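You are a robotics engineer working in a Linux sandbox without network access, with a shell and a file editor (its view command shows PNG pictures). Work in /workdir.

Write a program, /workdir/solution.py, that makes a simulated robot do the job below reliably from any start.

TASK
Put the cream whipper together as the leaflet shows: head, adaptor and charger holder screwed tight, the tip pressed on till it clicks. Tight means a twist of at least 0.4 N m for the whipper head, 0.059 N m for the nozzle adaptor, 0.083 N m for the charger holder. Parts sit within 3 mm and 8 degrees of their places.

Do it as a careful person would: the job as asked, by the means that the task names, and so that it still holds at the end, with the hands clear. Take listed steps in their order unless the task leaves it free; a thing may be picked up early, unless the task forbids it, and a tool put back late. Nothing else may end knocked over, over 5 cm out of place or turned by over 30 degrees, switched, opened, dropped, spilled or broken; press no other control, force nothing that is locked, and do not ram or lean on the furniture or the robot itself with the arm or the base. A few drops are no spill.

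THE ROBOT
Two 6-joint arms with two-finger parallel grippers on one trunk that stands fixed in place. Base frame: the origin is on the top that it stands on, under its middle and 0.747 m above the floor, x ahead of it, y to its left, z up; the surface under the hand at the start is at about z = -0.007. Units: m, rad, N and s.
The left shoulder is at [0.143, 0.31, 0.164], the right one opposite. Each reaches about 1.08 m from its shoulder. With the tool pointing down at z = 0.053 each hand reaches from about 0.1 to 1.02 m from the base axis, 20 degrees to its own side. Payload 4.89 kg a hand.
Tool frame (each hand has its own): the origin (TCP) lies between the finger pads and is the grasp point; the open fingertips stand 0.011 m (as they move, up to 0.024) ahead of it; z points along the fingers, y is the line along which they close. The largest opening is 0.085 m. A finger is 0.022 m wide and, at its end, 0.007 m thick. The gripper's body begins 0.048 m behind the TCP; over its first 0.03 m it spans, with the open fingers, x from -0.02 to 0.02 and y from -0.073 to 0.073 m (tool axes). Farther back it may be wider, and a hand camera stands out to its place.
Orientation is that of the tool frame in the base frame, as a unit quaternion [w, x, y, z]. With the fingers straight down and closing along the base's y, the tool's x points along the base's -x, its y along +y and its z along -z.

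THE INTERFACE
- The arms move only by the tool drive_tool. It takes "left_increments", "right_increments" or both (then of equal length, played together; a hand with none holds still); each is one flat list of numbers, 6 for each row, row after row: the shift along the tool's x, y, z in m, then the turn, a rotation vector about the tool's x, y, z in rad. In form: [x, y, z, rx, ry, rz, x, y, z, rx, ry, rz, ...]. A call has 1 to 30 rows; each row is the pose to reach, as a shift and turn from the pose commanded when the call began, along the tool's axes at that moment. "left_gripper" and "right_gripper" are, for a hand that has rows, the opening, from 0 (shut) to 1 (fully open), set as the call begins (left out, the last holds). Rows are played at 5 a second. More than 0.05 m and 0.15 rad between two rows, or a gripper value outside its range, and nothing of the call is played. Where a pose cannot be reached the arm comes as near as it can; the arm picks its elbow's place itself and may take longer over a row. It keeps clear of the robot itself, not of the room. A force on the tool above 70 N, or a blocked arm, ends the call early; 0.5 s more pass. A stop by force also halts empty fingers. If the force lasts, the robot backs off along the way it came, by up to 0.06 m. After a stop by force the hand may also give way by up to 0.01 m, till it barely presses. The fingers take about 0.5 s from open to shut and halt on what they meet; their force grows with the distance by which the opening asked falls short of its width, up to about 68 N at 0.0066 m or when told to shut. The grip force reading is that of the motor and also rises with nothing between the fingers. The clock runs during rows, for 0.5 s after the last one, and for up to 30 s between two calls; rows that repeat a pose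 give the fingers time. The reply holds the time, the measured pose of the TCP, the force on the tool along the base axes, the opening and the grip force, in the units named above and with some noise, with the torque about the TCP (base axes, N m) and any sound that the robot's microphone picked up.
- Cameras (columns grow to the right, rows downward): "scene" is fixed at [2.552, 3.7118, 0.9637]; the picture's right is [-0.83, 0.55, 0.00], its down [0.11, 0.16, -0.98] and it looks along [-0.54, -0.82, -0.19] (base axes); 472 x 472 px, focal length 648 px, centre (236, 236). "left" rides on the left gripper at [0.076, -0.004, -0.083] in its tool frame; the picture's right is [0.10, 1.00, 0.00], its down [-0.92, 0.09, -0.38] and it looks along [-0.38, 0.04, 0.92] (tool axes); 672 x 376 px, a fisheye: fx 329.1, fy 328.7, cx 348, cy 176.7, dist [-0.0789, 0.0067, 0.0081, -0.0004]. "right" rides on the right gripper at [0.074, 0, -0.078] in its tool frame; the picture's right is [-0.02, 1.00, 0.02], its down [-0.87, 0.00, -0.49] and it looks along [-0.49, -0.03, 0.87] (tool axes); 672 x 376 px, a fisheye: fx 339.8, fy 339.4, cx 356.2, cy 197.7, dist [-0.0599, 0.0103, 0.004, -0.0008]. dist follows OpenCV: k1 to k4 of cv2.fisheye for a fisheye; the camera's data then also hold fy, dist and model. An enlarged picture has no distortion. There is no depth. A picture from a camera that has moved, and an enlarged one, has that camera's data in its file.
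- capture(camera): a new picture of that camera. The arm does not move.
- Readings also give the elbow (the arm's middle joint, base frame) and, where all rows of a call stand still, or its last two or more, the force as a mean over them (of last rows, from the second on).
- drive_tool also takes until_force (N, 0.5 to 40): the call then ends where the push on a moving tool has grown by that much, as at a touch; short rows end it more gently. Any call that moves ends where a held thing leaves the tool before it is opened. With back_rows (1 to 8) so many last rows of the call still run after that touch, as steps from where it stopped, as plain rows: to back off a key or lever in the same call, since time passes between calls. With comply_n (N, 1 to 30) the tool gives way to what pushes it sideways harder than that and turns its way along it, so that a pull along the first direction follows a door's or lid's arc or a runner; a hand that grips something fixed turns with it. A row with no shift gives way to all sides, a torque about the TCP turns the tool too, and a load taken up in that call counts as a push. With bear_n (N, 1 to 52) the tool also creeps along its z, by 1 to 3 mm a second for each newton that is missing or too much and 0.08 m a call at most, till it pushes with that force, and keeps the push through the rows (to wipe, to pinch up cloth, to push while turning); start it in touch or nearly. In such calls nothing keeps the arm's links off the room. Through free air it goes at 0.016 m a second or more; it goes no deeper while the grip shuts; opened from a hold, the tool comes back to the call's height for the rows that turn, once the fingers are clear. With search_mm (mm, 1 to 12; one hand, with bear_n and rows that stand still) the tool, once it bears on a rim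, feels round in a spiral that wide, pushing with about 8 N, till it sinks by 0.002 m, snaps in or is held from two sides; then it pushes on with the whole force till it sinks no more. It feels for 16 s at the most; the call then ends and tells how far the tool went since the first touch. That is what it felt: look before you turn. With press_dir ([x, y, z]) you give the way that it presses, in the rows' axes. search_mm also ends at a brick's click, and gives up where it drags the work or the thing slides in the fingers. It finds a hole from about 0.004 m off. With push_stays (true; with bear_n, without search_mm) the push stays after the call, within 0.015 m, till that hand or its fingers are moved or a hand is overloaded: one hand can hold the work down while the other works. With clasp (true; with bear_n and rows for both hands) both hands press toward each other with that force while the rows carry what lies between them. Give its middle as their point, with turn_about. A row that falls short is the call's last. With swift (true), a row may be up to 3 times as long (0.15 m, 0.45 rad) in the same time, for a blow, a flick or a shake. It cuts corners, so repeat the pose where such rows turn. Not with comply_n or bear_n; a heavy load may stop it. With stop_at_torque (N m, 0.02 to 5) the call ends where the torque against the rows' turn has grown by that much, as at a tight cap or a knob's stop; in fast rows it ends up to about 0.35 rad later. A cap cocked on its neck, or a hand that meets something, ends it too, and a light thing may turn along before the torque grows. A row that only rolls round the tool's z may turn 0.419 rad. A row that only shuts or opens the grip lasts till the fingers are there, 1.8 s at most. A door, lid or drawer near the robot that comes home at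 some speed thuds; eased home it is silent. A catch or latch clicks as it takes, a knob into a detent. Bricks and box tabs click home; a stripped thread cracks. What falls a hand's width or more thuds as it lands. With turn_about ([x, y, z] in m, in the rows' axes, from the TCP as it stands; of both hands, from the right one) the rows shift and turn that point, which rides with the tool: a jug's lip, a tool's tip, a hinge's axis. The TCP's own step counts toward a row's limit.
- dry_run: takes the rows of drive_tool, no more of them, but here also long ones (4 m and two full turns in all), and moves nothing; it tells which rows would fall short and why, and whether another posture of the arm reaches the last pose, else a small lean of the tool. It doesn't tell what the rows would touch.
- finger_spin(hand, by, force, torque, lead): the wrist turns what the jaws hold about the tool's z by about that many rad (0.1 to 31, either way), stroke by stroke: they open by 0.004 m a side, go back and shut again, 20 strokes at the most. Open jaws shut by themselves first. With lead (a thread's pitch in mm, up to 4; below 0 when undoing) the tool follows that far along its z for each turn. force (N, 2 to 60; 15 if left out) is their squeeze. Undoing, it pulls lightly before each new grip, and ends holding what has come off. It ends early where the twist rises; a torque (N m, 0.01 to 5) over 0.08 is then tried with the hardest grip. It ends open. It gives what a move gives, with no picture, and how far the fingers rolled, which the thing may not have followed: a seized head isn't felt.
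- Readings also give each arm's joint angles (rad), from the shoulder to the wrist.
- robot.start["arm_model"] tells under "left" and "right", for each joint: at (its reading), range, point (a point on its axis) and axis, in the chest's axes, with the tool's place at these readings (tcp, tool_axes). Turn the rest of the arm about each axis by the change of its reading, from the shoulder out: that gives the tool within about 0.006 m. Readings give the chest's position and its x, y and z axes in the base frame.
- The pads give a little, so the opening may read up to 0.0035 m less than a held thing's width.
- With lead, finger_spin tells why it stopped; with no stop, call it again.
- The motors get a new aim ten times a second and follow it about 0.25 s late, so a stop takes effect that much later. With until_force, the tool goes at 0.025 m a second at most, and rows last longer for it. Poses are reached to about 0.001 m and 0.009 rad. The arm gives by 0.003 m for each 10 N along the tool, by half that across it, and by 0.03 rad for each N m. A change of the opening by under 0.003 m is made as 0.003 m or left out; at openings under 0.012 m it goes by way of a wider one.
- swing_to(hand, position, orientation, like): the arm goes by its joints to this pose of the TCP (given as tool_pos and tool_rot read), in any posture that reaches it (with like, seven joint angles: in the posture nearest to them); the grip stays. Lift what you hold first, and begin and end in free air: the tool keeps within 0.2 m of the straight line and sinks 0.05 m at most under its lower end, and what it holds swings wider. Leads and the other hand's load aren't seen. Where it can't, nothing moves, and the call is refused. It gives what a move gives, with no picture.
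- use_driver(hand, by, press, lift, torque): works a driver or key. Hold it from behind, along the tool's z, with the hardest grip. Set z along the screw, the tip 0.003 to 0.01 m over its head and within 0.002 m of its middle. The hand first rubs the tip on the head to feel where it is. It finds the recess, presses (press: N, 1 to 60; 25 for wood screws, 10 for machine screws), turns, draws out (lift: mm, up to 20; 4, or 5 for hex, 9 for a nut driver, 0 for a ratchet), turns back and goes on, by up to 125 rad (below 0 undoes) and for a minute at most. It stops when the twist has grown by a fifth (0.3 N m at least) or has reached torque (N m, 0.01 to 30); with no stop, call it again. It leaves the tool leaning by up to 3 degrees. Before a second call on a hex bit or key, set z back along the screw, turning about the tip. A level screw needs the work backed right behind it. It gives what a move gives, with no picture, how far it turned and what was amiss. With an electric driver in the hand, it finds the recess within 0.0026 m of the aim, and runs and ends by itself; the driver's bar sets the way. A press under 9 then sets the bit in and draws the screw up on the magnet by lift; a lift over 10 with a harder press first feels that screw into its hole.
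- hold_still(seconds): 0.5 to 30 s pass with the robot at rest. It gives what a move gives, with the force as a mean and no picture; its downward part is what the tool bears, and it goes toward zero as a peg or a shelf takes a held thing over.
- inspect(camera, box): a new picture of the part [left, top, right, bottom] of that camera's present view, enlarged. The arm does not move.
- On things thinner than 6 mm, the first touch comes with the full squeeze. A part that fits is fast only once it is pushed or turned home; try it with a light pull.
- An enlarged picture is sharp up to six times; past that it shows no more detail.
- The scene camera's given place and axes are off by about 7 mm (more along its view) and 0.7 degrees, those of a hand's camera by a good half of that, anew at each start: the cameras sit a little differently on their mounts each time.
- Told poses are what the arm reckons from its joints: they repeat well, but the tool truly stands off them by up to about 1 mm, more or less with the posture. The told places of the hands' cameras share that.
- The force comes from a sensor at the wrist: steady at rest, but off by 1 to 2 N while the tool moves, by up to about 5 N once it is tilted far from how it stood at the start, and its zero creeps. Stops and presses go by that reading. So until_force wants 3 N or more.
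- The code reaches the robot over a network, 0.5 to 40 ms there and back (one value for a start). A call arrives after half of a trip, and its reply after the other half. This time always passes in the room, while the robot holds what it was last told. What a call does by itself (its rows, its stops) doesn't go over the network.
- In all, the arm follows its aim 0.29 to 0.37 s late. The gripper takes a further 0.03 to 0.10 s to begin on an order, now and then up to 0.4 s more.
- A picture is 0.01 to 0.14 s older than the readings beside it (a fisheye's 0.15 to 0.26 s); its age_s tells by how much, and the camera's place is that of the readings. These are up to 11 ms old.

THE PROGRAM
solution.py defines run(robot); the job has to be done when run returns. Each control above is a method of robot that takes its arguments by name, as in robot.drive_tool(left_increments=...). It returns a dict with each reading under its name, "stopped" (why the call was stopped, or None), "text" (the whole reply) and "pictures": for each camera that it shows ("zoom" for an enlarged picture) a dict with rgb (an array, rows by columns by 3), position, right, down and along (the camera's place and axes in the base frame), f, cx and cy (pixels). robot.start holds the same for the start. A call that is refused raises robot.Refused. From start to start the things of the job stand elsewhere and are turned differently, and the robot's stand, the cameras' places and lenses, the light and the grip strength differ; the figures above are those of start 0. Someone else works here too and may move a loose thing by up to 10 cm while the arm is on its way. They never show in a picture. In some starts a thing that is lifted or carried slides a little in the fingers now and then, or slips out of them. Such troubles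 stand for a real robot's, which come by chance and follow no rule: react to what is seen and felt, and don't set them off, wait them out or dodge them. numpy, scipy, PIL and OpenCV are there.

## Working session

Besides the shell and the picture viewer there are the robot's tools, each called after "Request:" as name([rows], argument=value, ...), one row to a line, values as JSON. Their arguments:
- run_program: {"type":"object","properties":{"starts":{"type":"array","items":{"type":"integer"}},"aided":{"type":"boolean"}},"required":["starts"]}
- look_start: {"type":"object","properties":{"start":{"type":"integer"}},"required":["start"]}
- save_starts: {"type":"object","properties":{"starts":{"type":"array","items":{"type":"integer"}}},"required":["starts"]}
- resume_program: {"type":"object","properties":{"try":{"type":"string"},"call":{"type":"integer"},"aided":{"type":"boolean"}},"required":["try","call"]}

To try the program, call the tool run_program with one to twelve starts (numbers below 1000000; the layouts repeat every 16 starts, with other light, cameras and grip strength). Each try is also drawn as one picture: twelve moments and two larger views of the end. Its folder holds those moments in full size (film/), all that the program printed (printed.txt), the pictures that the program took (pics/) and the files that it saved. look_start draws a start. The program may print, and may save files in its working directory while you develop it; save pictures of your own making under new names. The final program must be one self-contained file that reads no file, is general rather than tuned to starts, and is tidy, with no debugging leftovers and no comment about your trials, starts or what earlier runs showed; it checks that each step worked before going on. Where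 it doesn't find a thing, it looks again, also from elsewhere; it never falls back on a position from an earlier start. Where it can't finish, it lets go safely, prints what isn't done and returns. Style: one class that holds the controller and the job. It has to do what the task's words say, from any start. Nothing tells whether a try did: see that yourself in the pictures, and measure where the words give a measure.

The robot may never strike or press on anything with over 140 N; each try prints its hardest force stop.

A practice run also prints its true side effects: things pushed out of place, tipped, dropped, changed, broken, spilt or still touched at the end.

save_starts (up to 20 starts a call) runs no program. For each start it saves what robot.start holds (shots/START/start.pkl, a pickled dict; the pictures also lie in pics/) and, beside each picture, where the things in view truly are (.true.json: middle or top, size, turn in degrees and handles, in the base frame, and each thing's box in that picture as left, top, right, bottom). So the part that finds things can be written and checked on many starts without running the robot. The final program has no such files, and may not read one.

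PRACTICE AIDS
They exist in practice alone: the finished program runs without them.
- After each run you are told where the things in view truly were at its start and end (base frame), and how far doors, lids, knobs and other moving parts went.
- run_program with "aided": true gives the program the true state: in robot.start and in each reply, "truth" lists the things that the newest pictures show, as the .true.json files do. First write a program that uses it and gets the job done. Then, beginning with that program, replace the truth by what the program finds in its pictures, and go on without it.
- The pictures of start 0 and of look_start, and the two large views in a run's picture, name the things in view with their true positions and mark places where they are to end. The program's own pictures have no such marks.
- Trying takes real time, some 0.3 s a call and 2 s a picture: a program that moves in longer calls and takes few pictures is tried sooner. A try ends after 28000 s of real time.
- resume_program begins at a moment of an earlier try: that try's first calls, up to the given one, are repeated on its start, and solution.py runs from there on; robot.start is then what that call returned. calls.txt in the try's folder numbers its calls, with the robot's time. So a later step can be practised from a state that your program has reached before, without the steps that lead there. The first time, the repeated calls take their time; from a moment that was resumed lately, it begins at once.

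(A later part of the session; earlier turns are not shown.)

View /workdir/dbg/starts0.png

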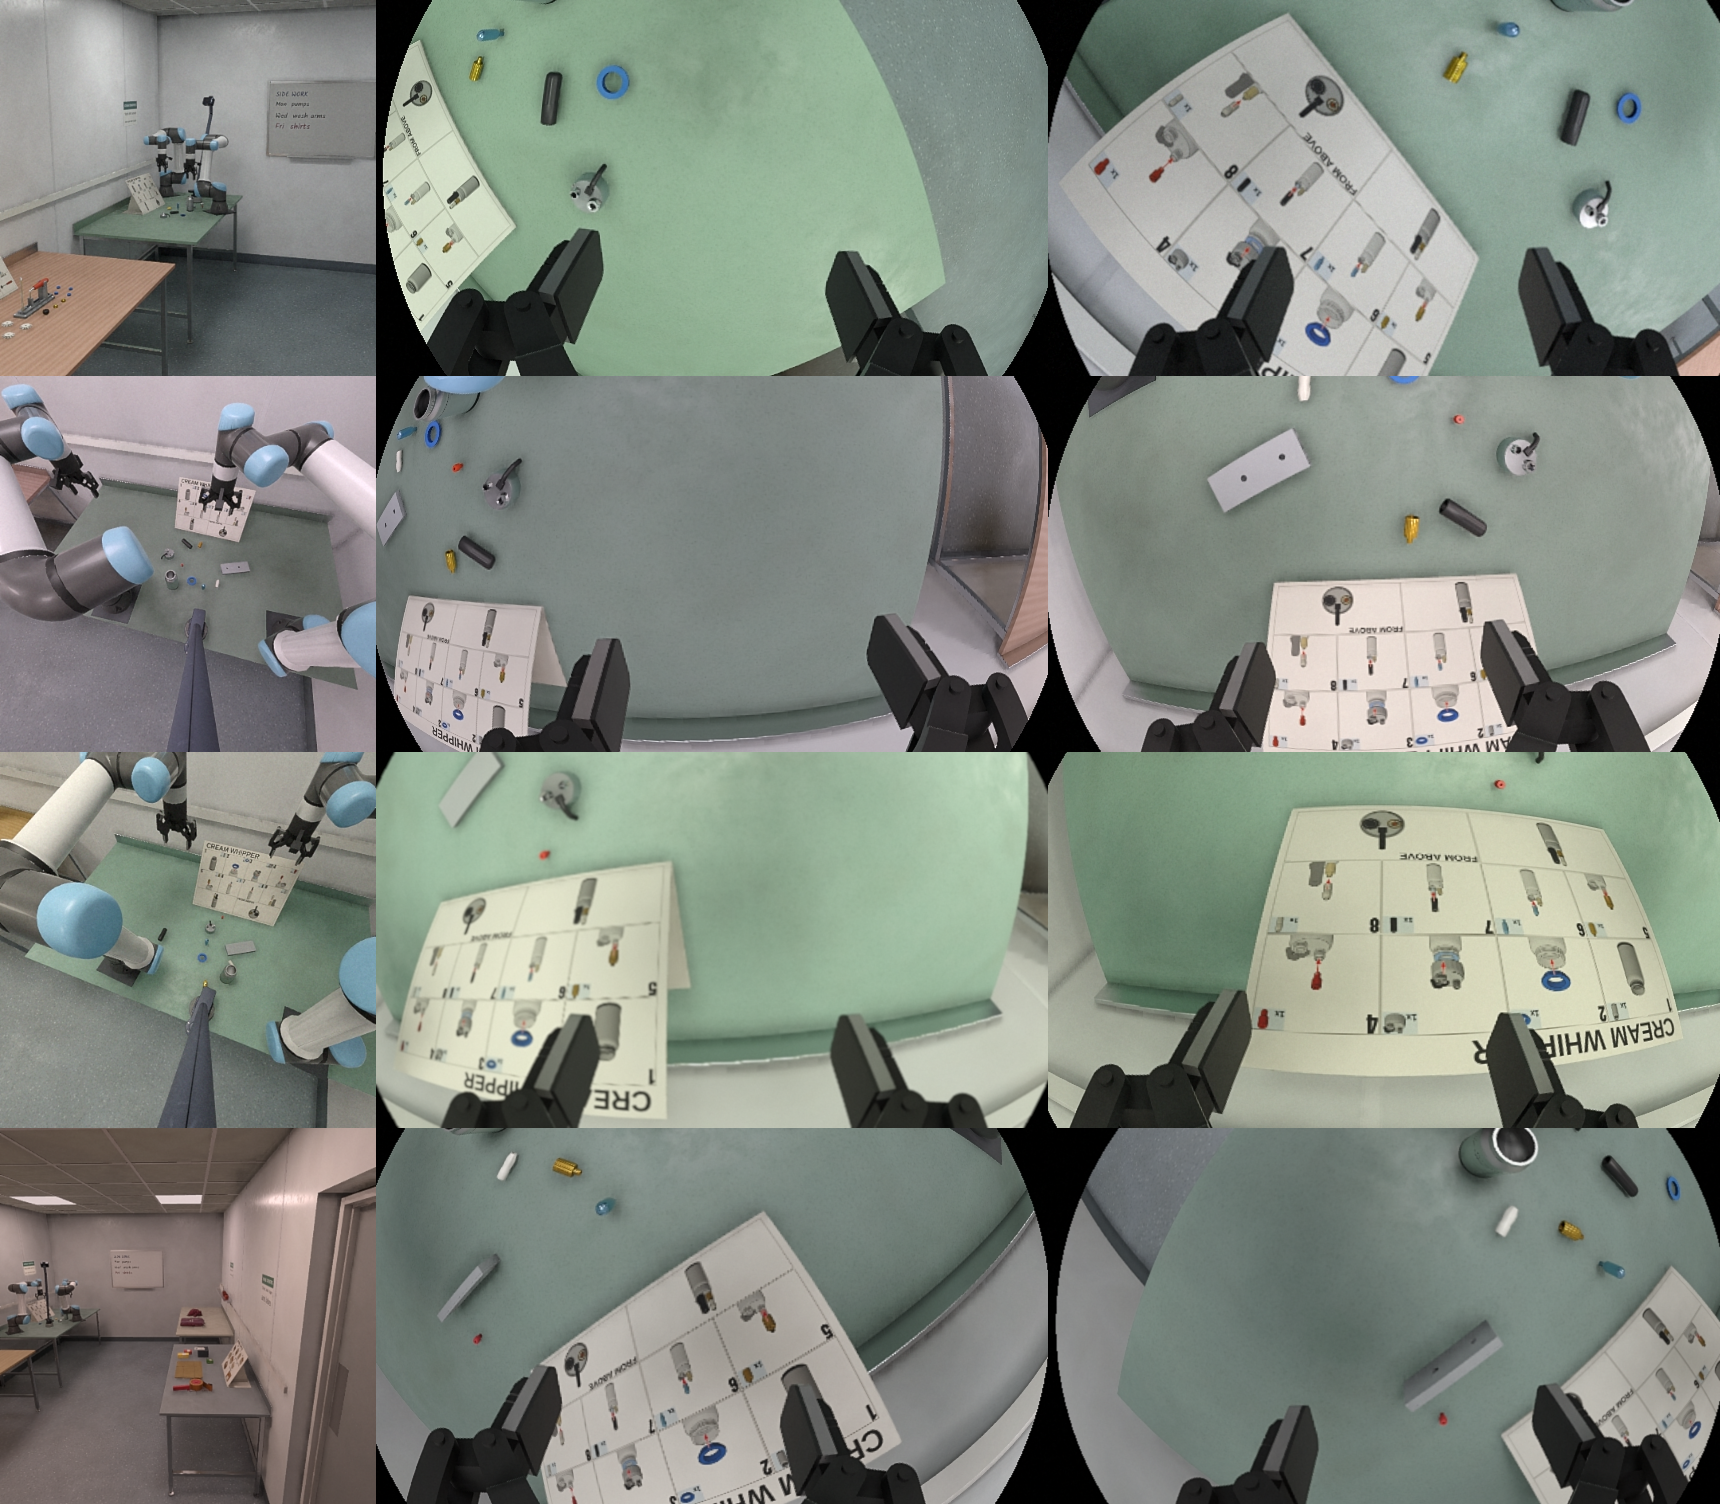

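View /workdir/dbg/starts1.png

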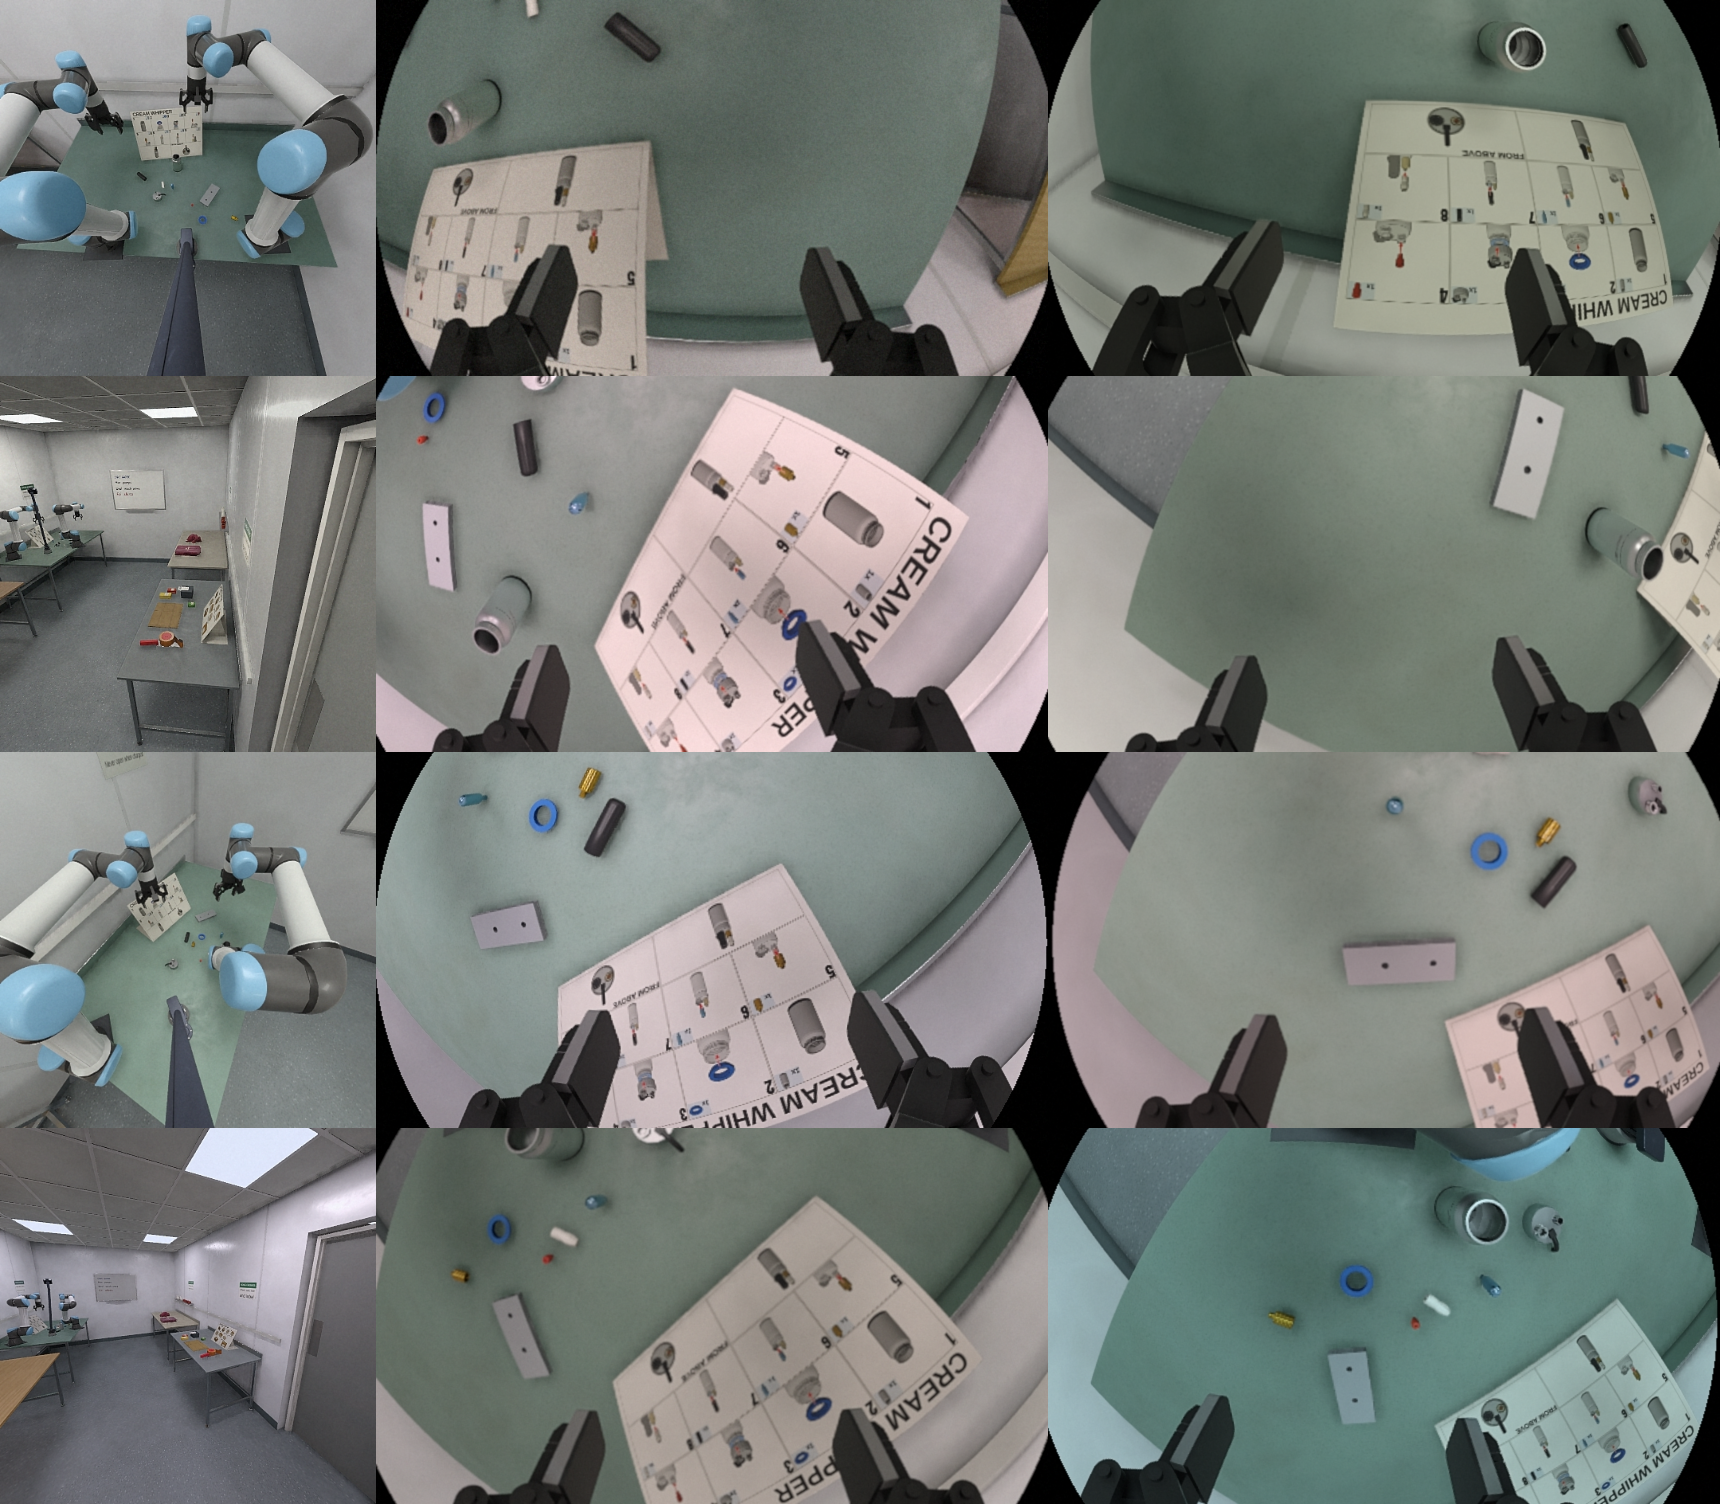

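View /workdir/dbg/starts2.png

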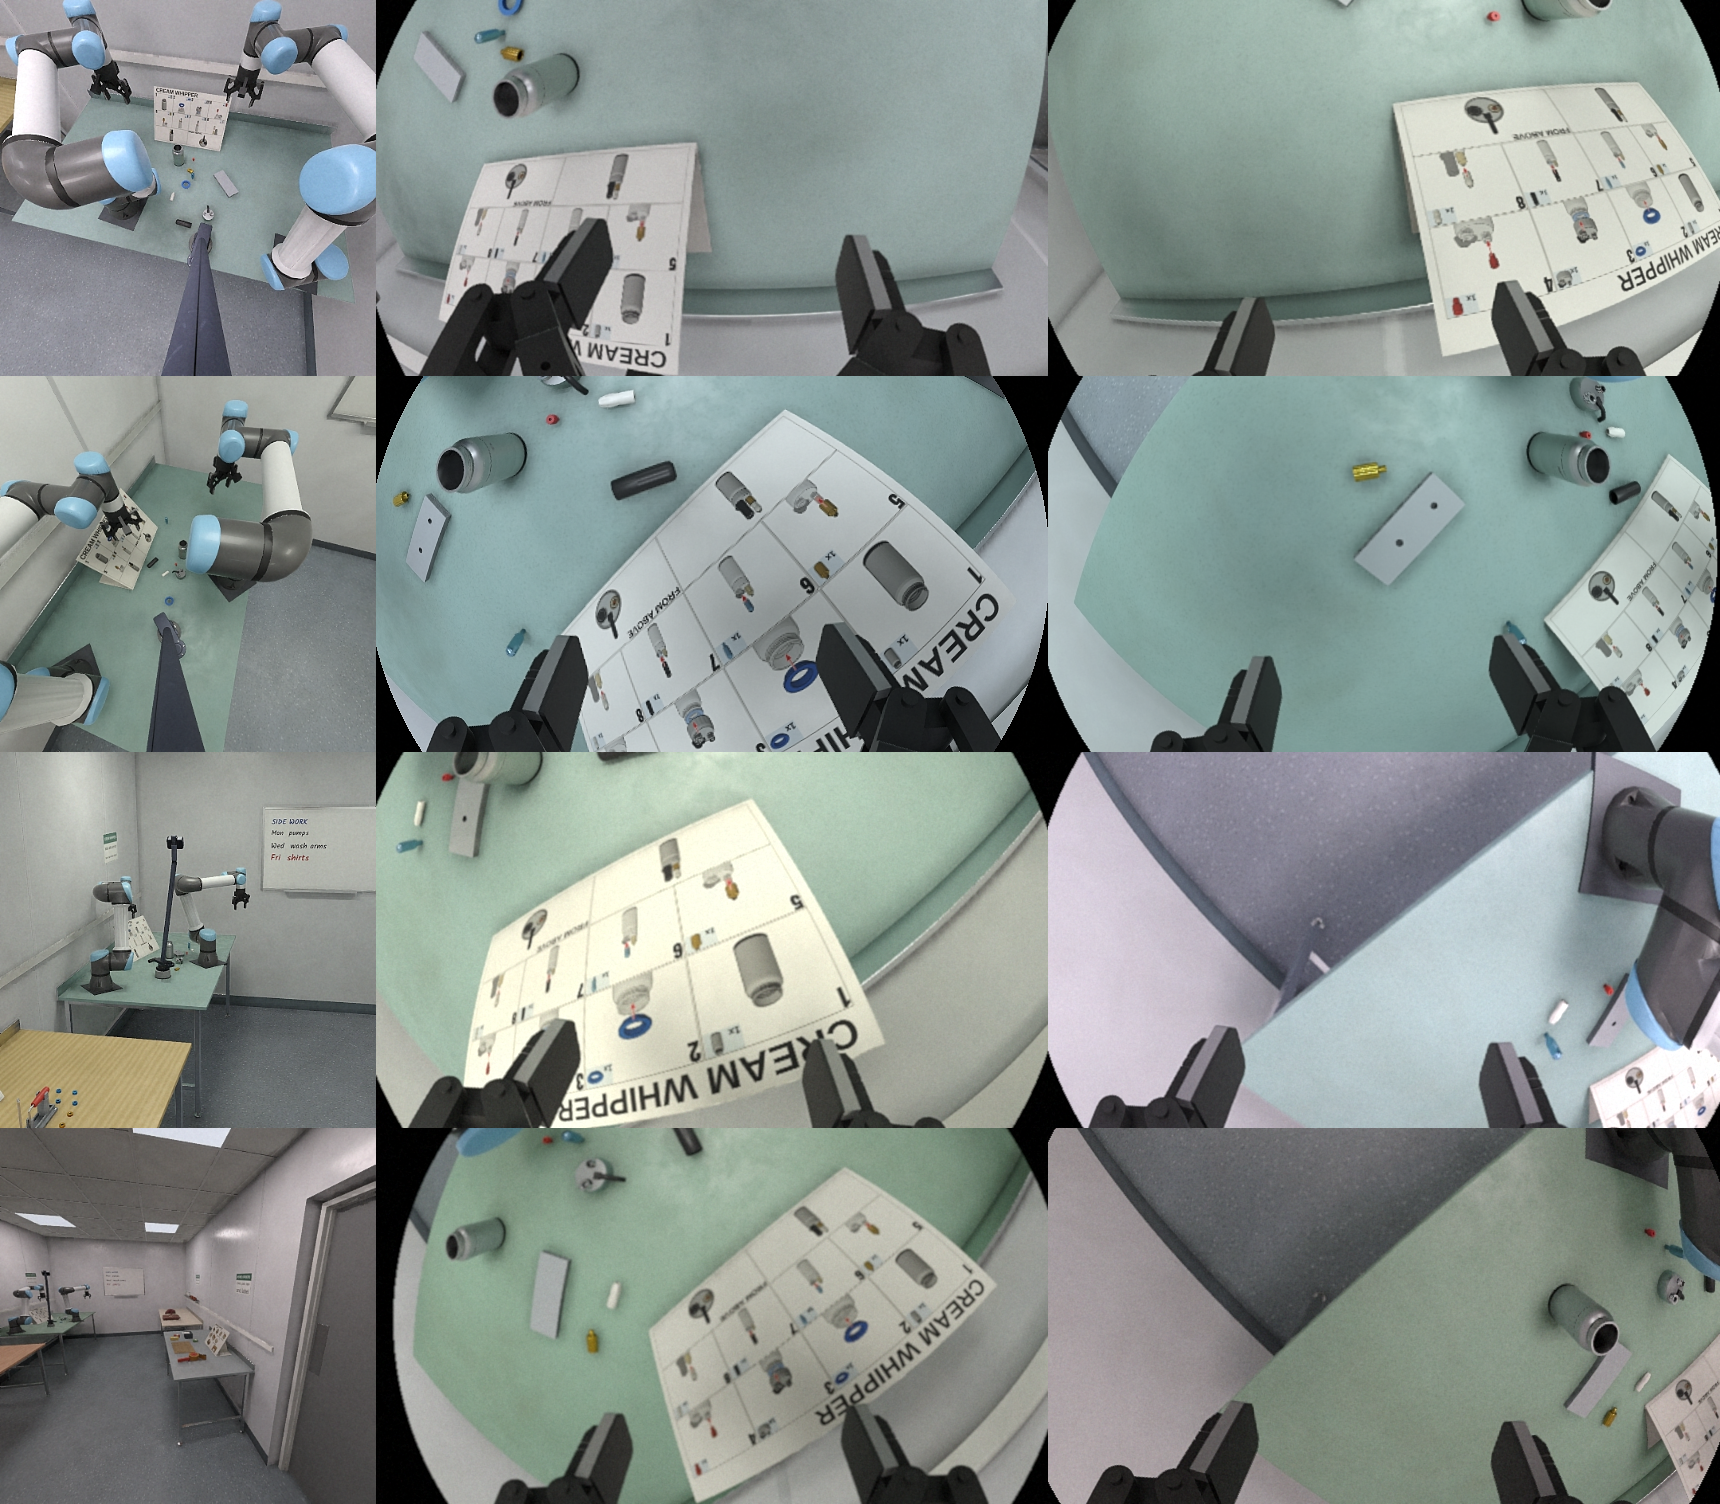

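View /workdir/dbg/starts3.png

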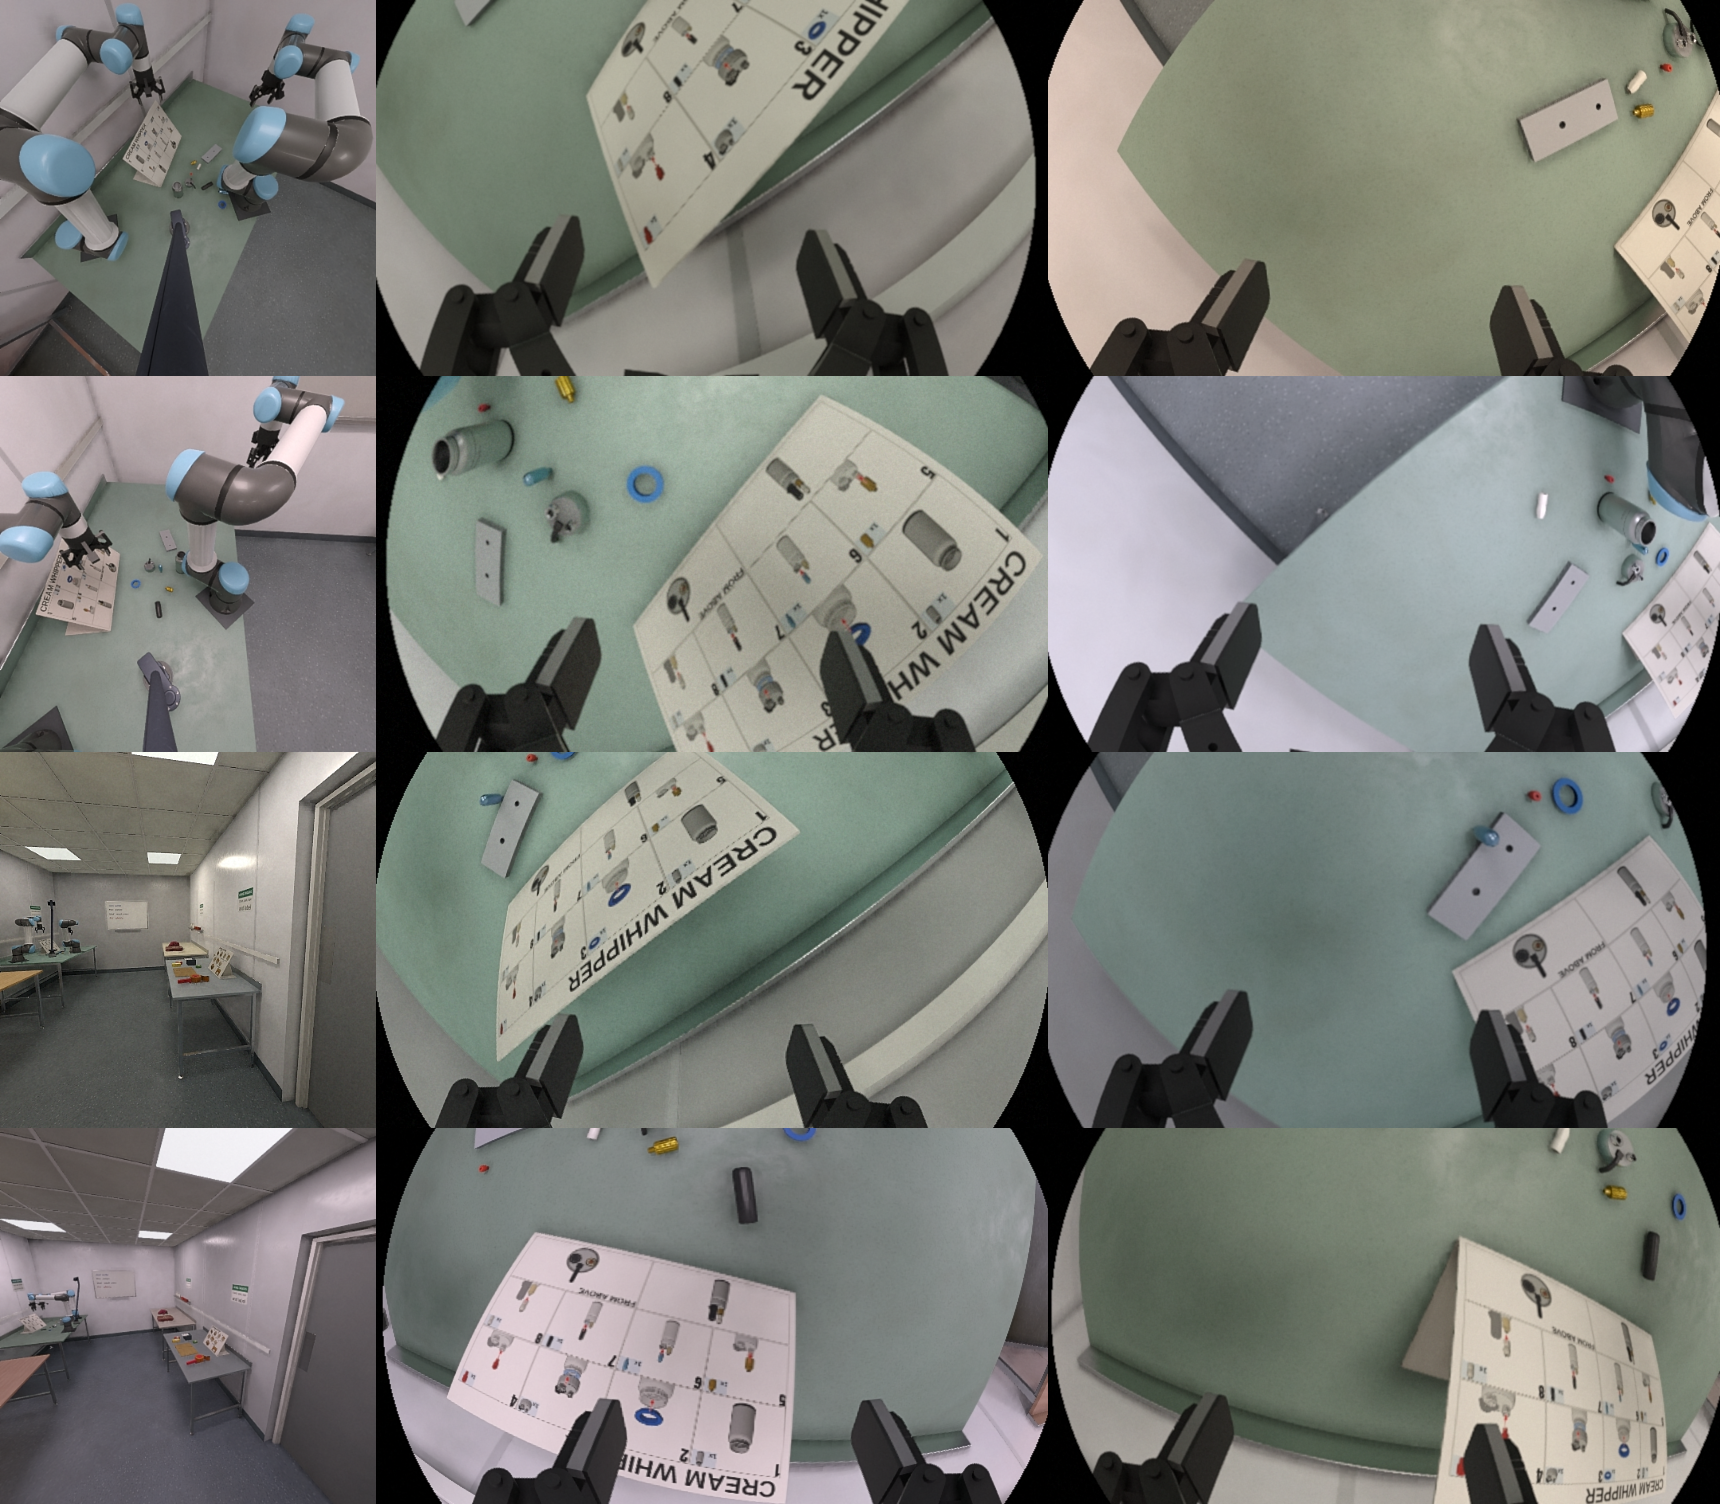

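```bash
cd /workdir && cat > solution.py <<'EOF'
import numpy as np, pickle, os, time
from scipy.spatial.transform import Rotation as Rot
from PIL import Image
def run(robot):
    print(os.getcwd(), [m for m in dir(robot) if not m.startswith('_')])
    print(robot.start.get('truth'))
    n=0
    for box in ([190,40,650,300],[400,170,650,290],[190,170,430,290],[420,100,620,200],[220,100,450,200],[230,45,420,115],[420,50,600,125]):
        r=robot.inspect(camera='right',box=box)
        if n==0: print({k:v for k,v in r.items() if k!='pictures'}, {k:(v if k!='rgb' else v.shape) for k,v in r['pictures']['zoom'].items()})
        Image.fromarray(r['pictures']['zoom']['rgb'][::-1,::-1]).save(f'leaf{n}.png'); n+=1
    r=robot.drive_tool(right_increments=[0,0,-0.02,0,0,0])
    print({k:v for k,v in r.items() if k!='pictures'}, list(r['pictures']))
    r=robot.dry_run(right_increments=[0,0,-0.02,0,0,0, 0,0,-2,0,0,0])
    print({k:v for k,v in r.items() if k!='pictures'})
    r=robot.hold_still(seconds=0.5)
    print({k:v for k,v in r.items() if k!='pictures'})
    r=robot.capture(camera='left')
    print({k:v for k,v in r.items() if k!='pictures'})
EOF
```

```text
(no output)
```

Request:
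run_program(starts=[2], aided=true)

```text
start 2: the program crashed; ended at 3 s after 9 calls; force stops 0; side effects: none; picture: runs/002_start2/film.png
truly, at the start (base frame, m): whipper bottle middle [0.174, -0.05, 0.055], turned 169.0 degrees; head gasket middle [0.218, 0.086, -0.001], turned 171.0 degrees; valve piston middle [0.472, 0.073, 0.005], turned -18.0 degrees; gas charger middle [0.291, 0.095, 0.024], turned -32.0 degrees; whipper head middle [0.392, 0.113, 0.014], turned -67.0 degrees; nozzle adaptor middle [0.106, 0.025, 0.003], turned -166.0 degrees; charger holder middle [0.251, 0.317, 0.006], turned 2.0 degrees; piping tip middle [0.243, -0.054, 0.002], turned 50.0 degrees; leaflet middle [0.616, 0.045, 0.135], turned -85.0 degrees; grey drying board middle [0.341, -0.067, 0.001], turned -56.0 degrees
truly, at the end (base frame, m): whipper bottle middle [0.174, -0.05, 0.055], turned 169.0 degrees; head gasket middle [0.218, 0.086, -0.001], turned 171.0 degrees; valve piston middle [0.472, 0.073, 0.005], turned -18.0 degrees; gas charger middle [0.291, 0.095, 0.024], turned -32.0 degrees; whipper head middle [0.392, 0.113, 0.014], turned -67.0 degrees; nozzle adaptor middle [0.106, 0.025, 0.003], turned -166.0 degrees; charger holder middle [0.251, 0.317, 0.006], turned 2.0 degrees; piping tip middle [0.243, -0.054, 0.002], turned 50.0 degrees; leaflet middle [0.616, 0.045, 0.135], turned -85.0 degrees; grey drying board middle [0.341, -0.067, 0.001], turned -56.0 degrees
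2], 'right_ft_torque': [0.0, 0.01, -0.01], 'right_grip_width': 0.0851, 'right_finger_force': 0.0, 'right_joint angles': [0.391, 0.248, 0.0, 1.182, 1.429, 1.571, 0.393], 'right_elbow': [0.1541, -0.374, 0.5759], "right joints allow a turn about the tool's z of": [2.618, -3.316], 'chest position': [0.0001, -0.0001, 0.1639], 'chest axes': [[1.0, 0.0, 0.0], [0.0, 1.0, 0.0], [0.0, 0.0, 1.0]], 'head pan, tilt': [0.417, 1.11], 'truth': [{'name': 'whipper bottle', 'centre': [0.174, -0.05, 0.055], 'size': [0.057, 0.057, 0.122], 'yaw': 169.0, 'tilt': 0, 'foot_top_z': [-0.006, 0.116]}, {'name': 'head gasket', 'centre': [0.218, 0.086, -0.001], 'size': [0.044, 0.044, 0.009], 'yaw': 171.0, 'tilt': 0, 'foot_top_z': [-0.006, 0.003]}, {'name': 'valve piston', 'centre': [0.472, 0.073, 0.005], 'size': [0.011, 0.011, 0.022], 'yaw': -18.0, 'tilt': 0, 'foot_top_z': [-0.006, 0.015]}, {'name': 'gas charger', 'centre': [0.291, 0.095, 0.024], 'size': [0.017, 0.017, 0.061], 'yaw': -32.0, 'tilt': 0, 'foot_top_z': [-0.006, 0.055]}, {'name': 'whipper head', 'centre': [0.392, 0.113, 0.014], 'size': [0.055, 0.078, 0.04], 'yaw': -67.0, 'tilt': 0, 'foot_top_z': [-0.006, 0.033]}, {'name': 'nozzle adaptor', 'centre': [0.106, 0.025, 0.003], 'size': [0.019, 0.019, 0.038], 'yaw': -166.0, 'tilt': 90, 'foot_top_z': [-0.006, 0.013]}, {'name': 'charger holder', 'centre': [0.251, 0.317, 0.006], 'size': [0.025, 0.025, 0.072], 'yaw': 2.0, 'tilt': 90, 'foot_top_z': [-0.006, 0.019]}, {'name': 'piping tip', 'centre': [0.243, -0.054, 0.002], 'size': [0.016, 0.016, 0.04], 'yaw': 50.0, 'tilt': 89, 'foot_top_z': [-0.007, 0.01]}, {'name': 'leaflet', 'centre': [0.616, 0.045, 0.135], 'size': [0.447, 0.205, 0.282], 'yaw': -85.0, 'tilt': 0, 'foot_top_z': [-0.006, 0.276]}, {'name': 'grey drying board', 'centre': [0.341, -0.067, 0.001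], 'size': [0.141, 0.056, 0.015], 'yaw': -56.0, 'tilt': 180, 'foot_top_z': [-0.006, 0.009]}]} []
Traceback (most recent call last):
  File "solution.py", line 14, in run
    r=robot.dry_run(right_increments=[0,0,-0.02,0,0,0, 0,0,-2,0,0,0])
Refused: -2 is not a number from -1.5 to 1.5
```

```bash
cd /workdir && ls -R runs/002_start2 | head -60; cat runs/002_start2/calls.txt; sed -e "s/'truth': .*}\]}//" runs/002_start2/printed.txt | cut -c1-3500 | grep -v "^\[{'name"
```

```text
runs/002_start2:
calls.txt
film
film.png
leaf0.png
leaf1.png
leaf2.png
leaf3.png
leaf4.png
leaf5.png
leaf6.png
pics
printed.txt
solution.py

runs/002_start2/film:
00_0s.png
01_0s.png
02_0s.png
03_0s.png
04_0s.png
05_0s.png
06_3s.png
07_3s.png
08_3s.png
09_3s.png
10_3s.png
11_3s.png

runs/002_start2/pics:
000_left.json
000_left.png
000_right.json
000_right.png
000_scene.json
000_scene.png
001_zoom.json
001_zoom.png
002_zoom.json
002_zoom.png
003_zoom.json
003_zoom.png
004_zoom.json
004_zoom.png
005_zoom.json
005_zoom.png
006_zoom.json
006_zoom.png
007_zoom.json
007_zoom.png
1 0.0 s inspect
2 0.3 s inspect
3 0.6 s inspect
4 0.9 s inspect
5 1.1 s inspect
6 1.4 s inspect
7 1.7 s inspect
8 2.8 s drive_tool
/workdir/runs/002_start2 ['Refused', 'start']
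{'stopped': None, 'text': '0.88 times; it has an f, cx and cy of its own', '0.88 times; it has an f, cx and cy of its own': '',  {'position': array([ 0.4756, -0.0737,  0.4472]), 'right': array([-0.0914,  0.9953, -0.0298]), 'down': array([0.8677, 0.0944, 0.488 ]), 'along': array([ 0.4886,  0.0187, -0.8723]), 'f': 305.0, 'cx': 140.8, 'cy': 385.5, 'age_s': 0.185, 'rgb': (672, 672, 3)}
{'stopped': None, 'text': "time_s: 2.8\nleft_tool_pos: [0.4632, 0.3171, 0.3762]\nleft_tool_rot: [0.0, 0.0, 1.0, 0.0]\nleft_force: [0.0, -0.2, 0.1]\nleft_ft_torque: [0.02, 0.01, 0.0]\nleft_grip_width: 0.0851\nleft_finger_force: 0.1\nleft_joint angles: [-0.077, -0.227, 0.0, 1.695, 1.468, 1.571, -0.079]\nleft_elbow: [-0.035, 0.406, 0.5779]\nright_tool_pos: [0.5569, -0.0707, 0.389]\nright_tool_rot: [0.0, 0.001, 1.0, 0.0]\nright_force: [0.0, 0.0, -0.2]\nright_ft_torque: [0.0, 0.01, -0.01]\nright_grip_width: 0.0851\nright_finger_force: 0.0\nright_joint angles: [0.391, 0.248, 0.0, 1.182, 1.429, 1.571, 0.393]\nright_elbow: [0.1541, -0.374, 0.5759]\nright joints allow a turn about the tool's z of: [2.618, -3.316]\nchest position: [0.0001, -0.0001, 0.1639]\nchest axes: [[1.0, 0.0, 0.0], [0.0, 1.0, 0.0], [0.0, 0.0, 1.0]]\nhead pan, tilt: [0.417, 1.11]", 'time_s': 2.8, 'left_tool_pos': [0.4632, 0.3171, 0.3762], 'left_tool_rot': [0.0, 0.0, 1.0, 0.0], 'left_force': [0.0, -0.2, 0.1], 'left_ft_torque': [0.02, 0.01, 0.0], 'left_grip_width': 0.0851, 'left_finger_force': 0.1, 'left_joint angles': [-0.077, -0.227, 0.0, 1.695, 1.468, 1.571, -0.079], 'left_elbow': [-0.035, 0.406, 0.5779], 'right_tool_pos': [0.5569, -0.0707, 0.389], 'right_tool_rot': [0.0, 0.001, 1.0, 0.0], 'right_force': [0.0, 0.0, -0.2], 'right_ft_torque': [0.0, 0.01, -0.01], 'right_grip_width': 0.0851, 'right_finger_force': 0.0, 'right_joint angles':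 [0.391, 0.248, 0.0, 1.182, 1.429, 1.571, 0.393], 'right_elbow': [0.1541, -0.374, 0.5759], "right joints allow a turn about the tool's z of": [2.618, -3.316], 'chest position': [0.0001, -0.0001, 0.1639], 'chest axes': [[1.0, 0.0, 0.0], [0.0, 1.0, 0.0], [0.0, 0.0, 1.0]], 'head pan, tilt': [0.417, 1.11],  []
Traceback (most recent call last):
  File "solution.py", line 14, in run
    r=robot.dry_run(right_increments=[0,0,-0.02,0,0,0, 0,0,-2,0,0,0])
Refused: -2 is not a number from -1.5 to 1.5
```

```bash
cd /workdir && python3 -c "
import cv2,numpy as np
ims=[cv2.imread(f'runs/002_start2/leaf{i}.png') for i in range(1,7)]
print([i.shape for i in ims])
cv2.imwrite('dbg/a.png',np.vstack([np.hstack([ims[0],ims[1],ims[5]]),np.hstack([ims[2],ims[3],ims[4]])]))
"
```

```text
[(672, 672, 3), (672, 672, 3), (672, 672, 3), (672, 672, 3), (672, 672, 3), (672, 672, 3)]
```

View /workdir/dbg/a.png

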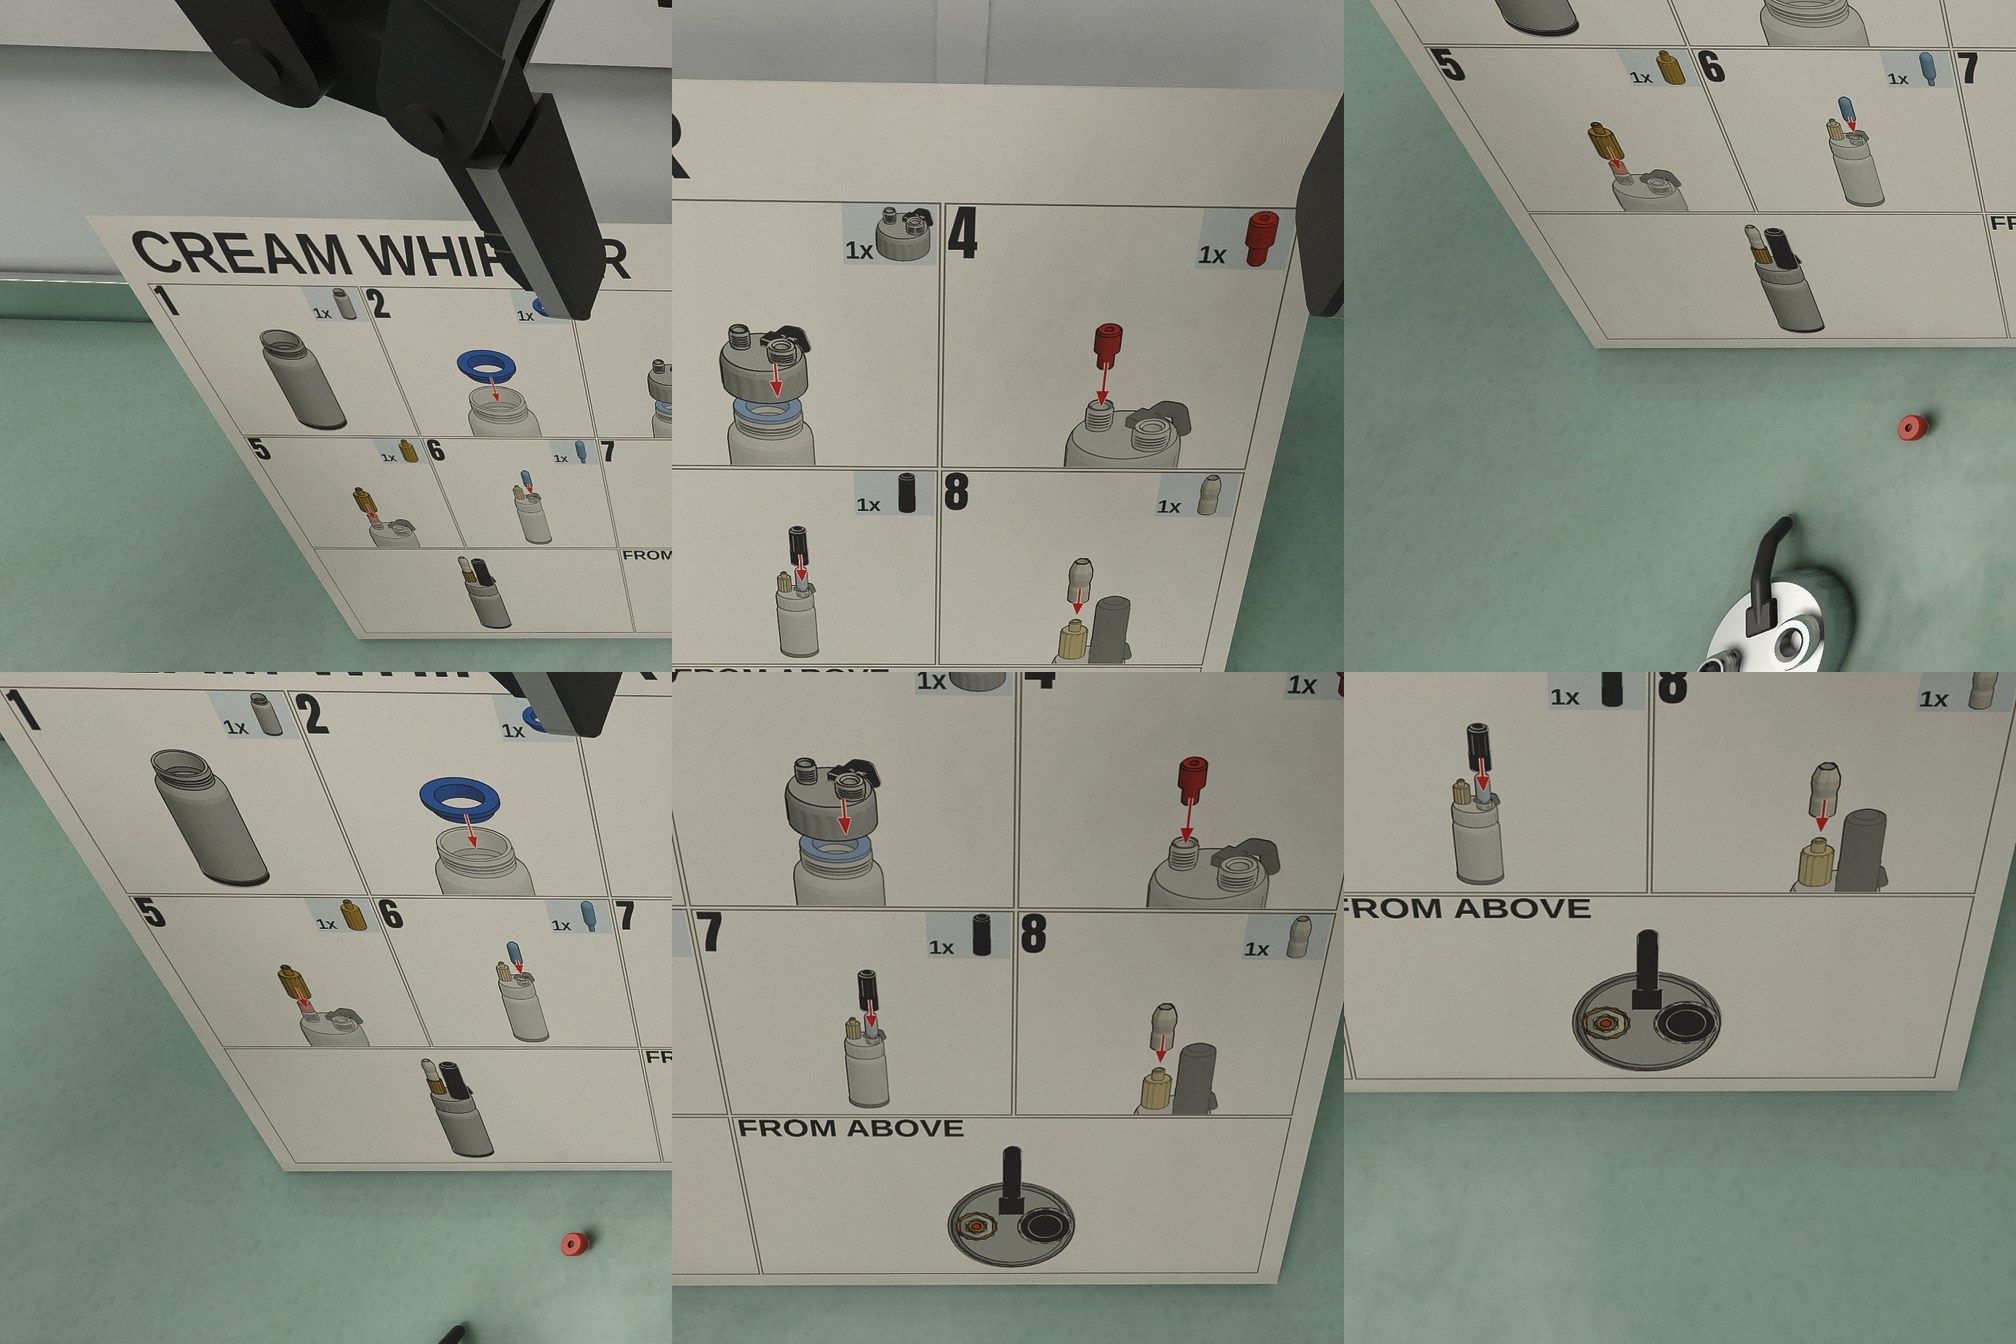

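Request:
save_starts(starts=[16,17,18,19,20,21,22,23,24,25,26,27,28,29,30,31,32,44,1000,50012])

```text
shots/16: start.pkl, pics/000_scene.true.json, pics/000_right.true.json, pics/000_left.true.json
shots/17: start.pkl, pics/000_scene.true.json, pics/000_right.true.json, pics/000_left.true.json
shots/18: start.pkl, pics/000_scene.true.json, pics/000_right.true.json, pics/000_left.true.json
shots/19: start.pkl, pics/000_scene.true.json, pics/000_right.true.json, pics/000_left.true.json
shots/20: start.pkl, pics/000_scene.true.json, pics/000_right.true.json, pics/000_left.true.json
shots/21: start.pkl, pics/000_scene.true.json, pics/000_right.true.json, pics/000_left.true.json
shots/22: start.pkl, pics/000_scene.true.json, pics/000_right.true.json, pics/000_left.true.json
shots/23: start.pkl, pics/000_scene.true.json, pics/000_right.true.json, pics/000_left.true.json
shots/24: start.pkl, pics/000_scene.true.json, pics/000_right.true.json, pics/000_left.true.json
shots/25: start.pkl, pics/000_scene.true.json, pics/000_right.true.json, pics/000_left.true.json
shots/26: start.pkl, pics/000_scene.true.json, pics/000_right.true.json, pics/000_left.true.json
shots/27: start.pkl, pics/000_scene.true.json, pics/000_right.true.json, pics/000_left.true.json
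shots/28: start.pkl, pics/000_scene.true.json, pics/000_right.true.json, pics/000_left.true.json
shots/29: start.pkl, pics/000_scene.true.json, pics/000_right.true.json, pics/000_left.true.json
shots/30: start.pkl, pics/000_scene.true.json, pics/000_right.true.json, pics/000_left.true.json
shots/31: start.pkl, pics/000_scene.true.json, pics/000_right.true.json, pics/000_left.true.json
shots/32: start.pkl, pics/000_scene.true.json, pics/000_right.true.json, pics/000_left.true.json
shots/44: start.pkl, pics/000_scene.true.json, pics/000_right.true.json, pics/000_left.true.json
shots/1000: start.pkl, pics/000_scene.true.json, pics/000_right.true.json, pics/000_left.true.json
shots/50012: start.pkl, pics/000_scene.true.json, pics/000_right.true.json, pics/000_left.true.json
```

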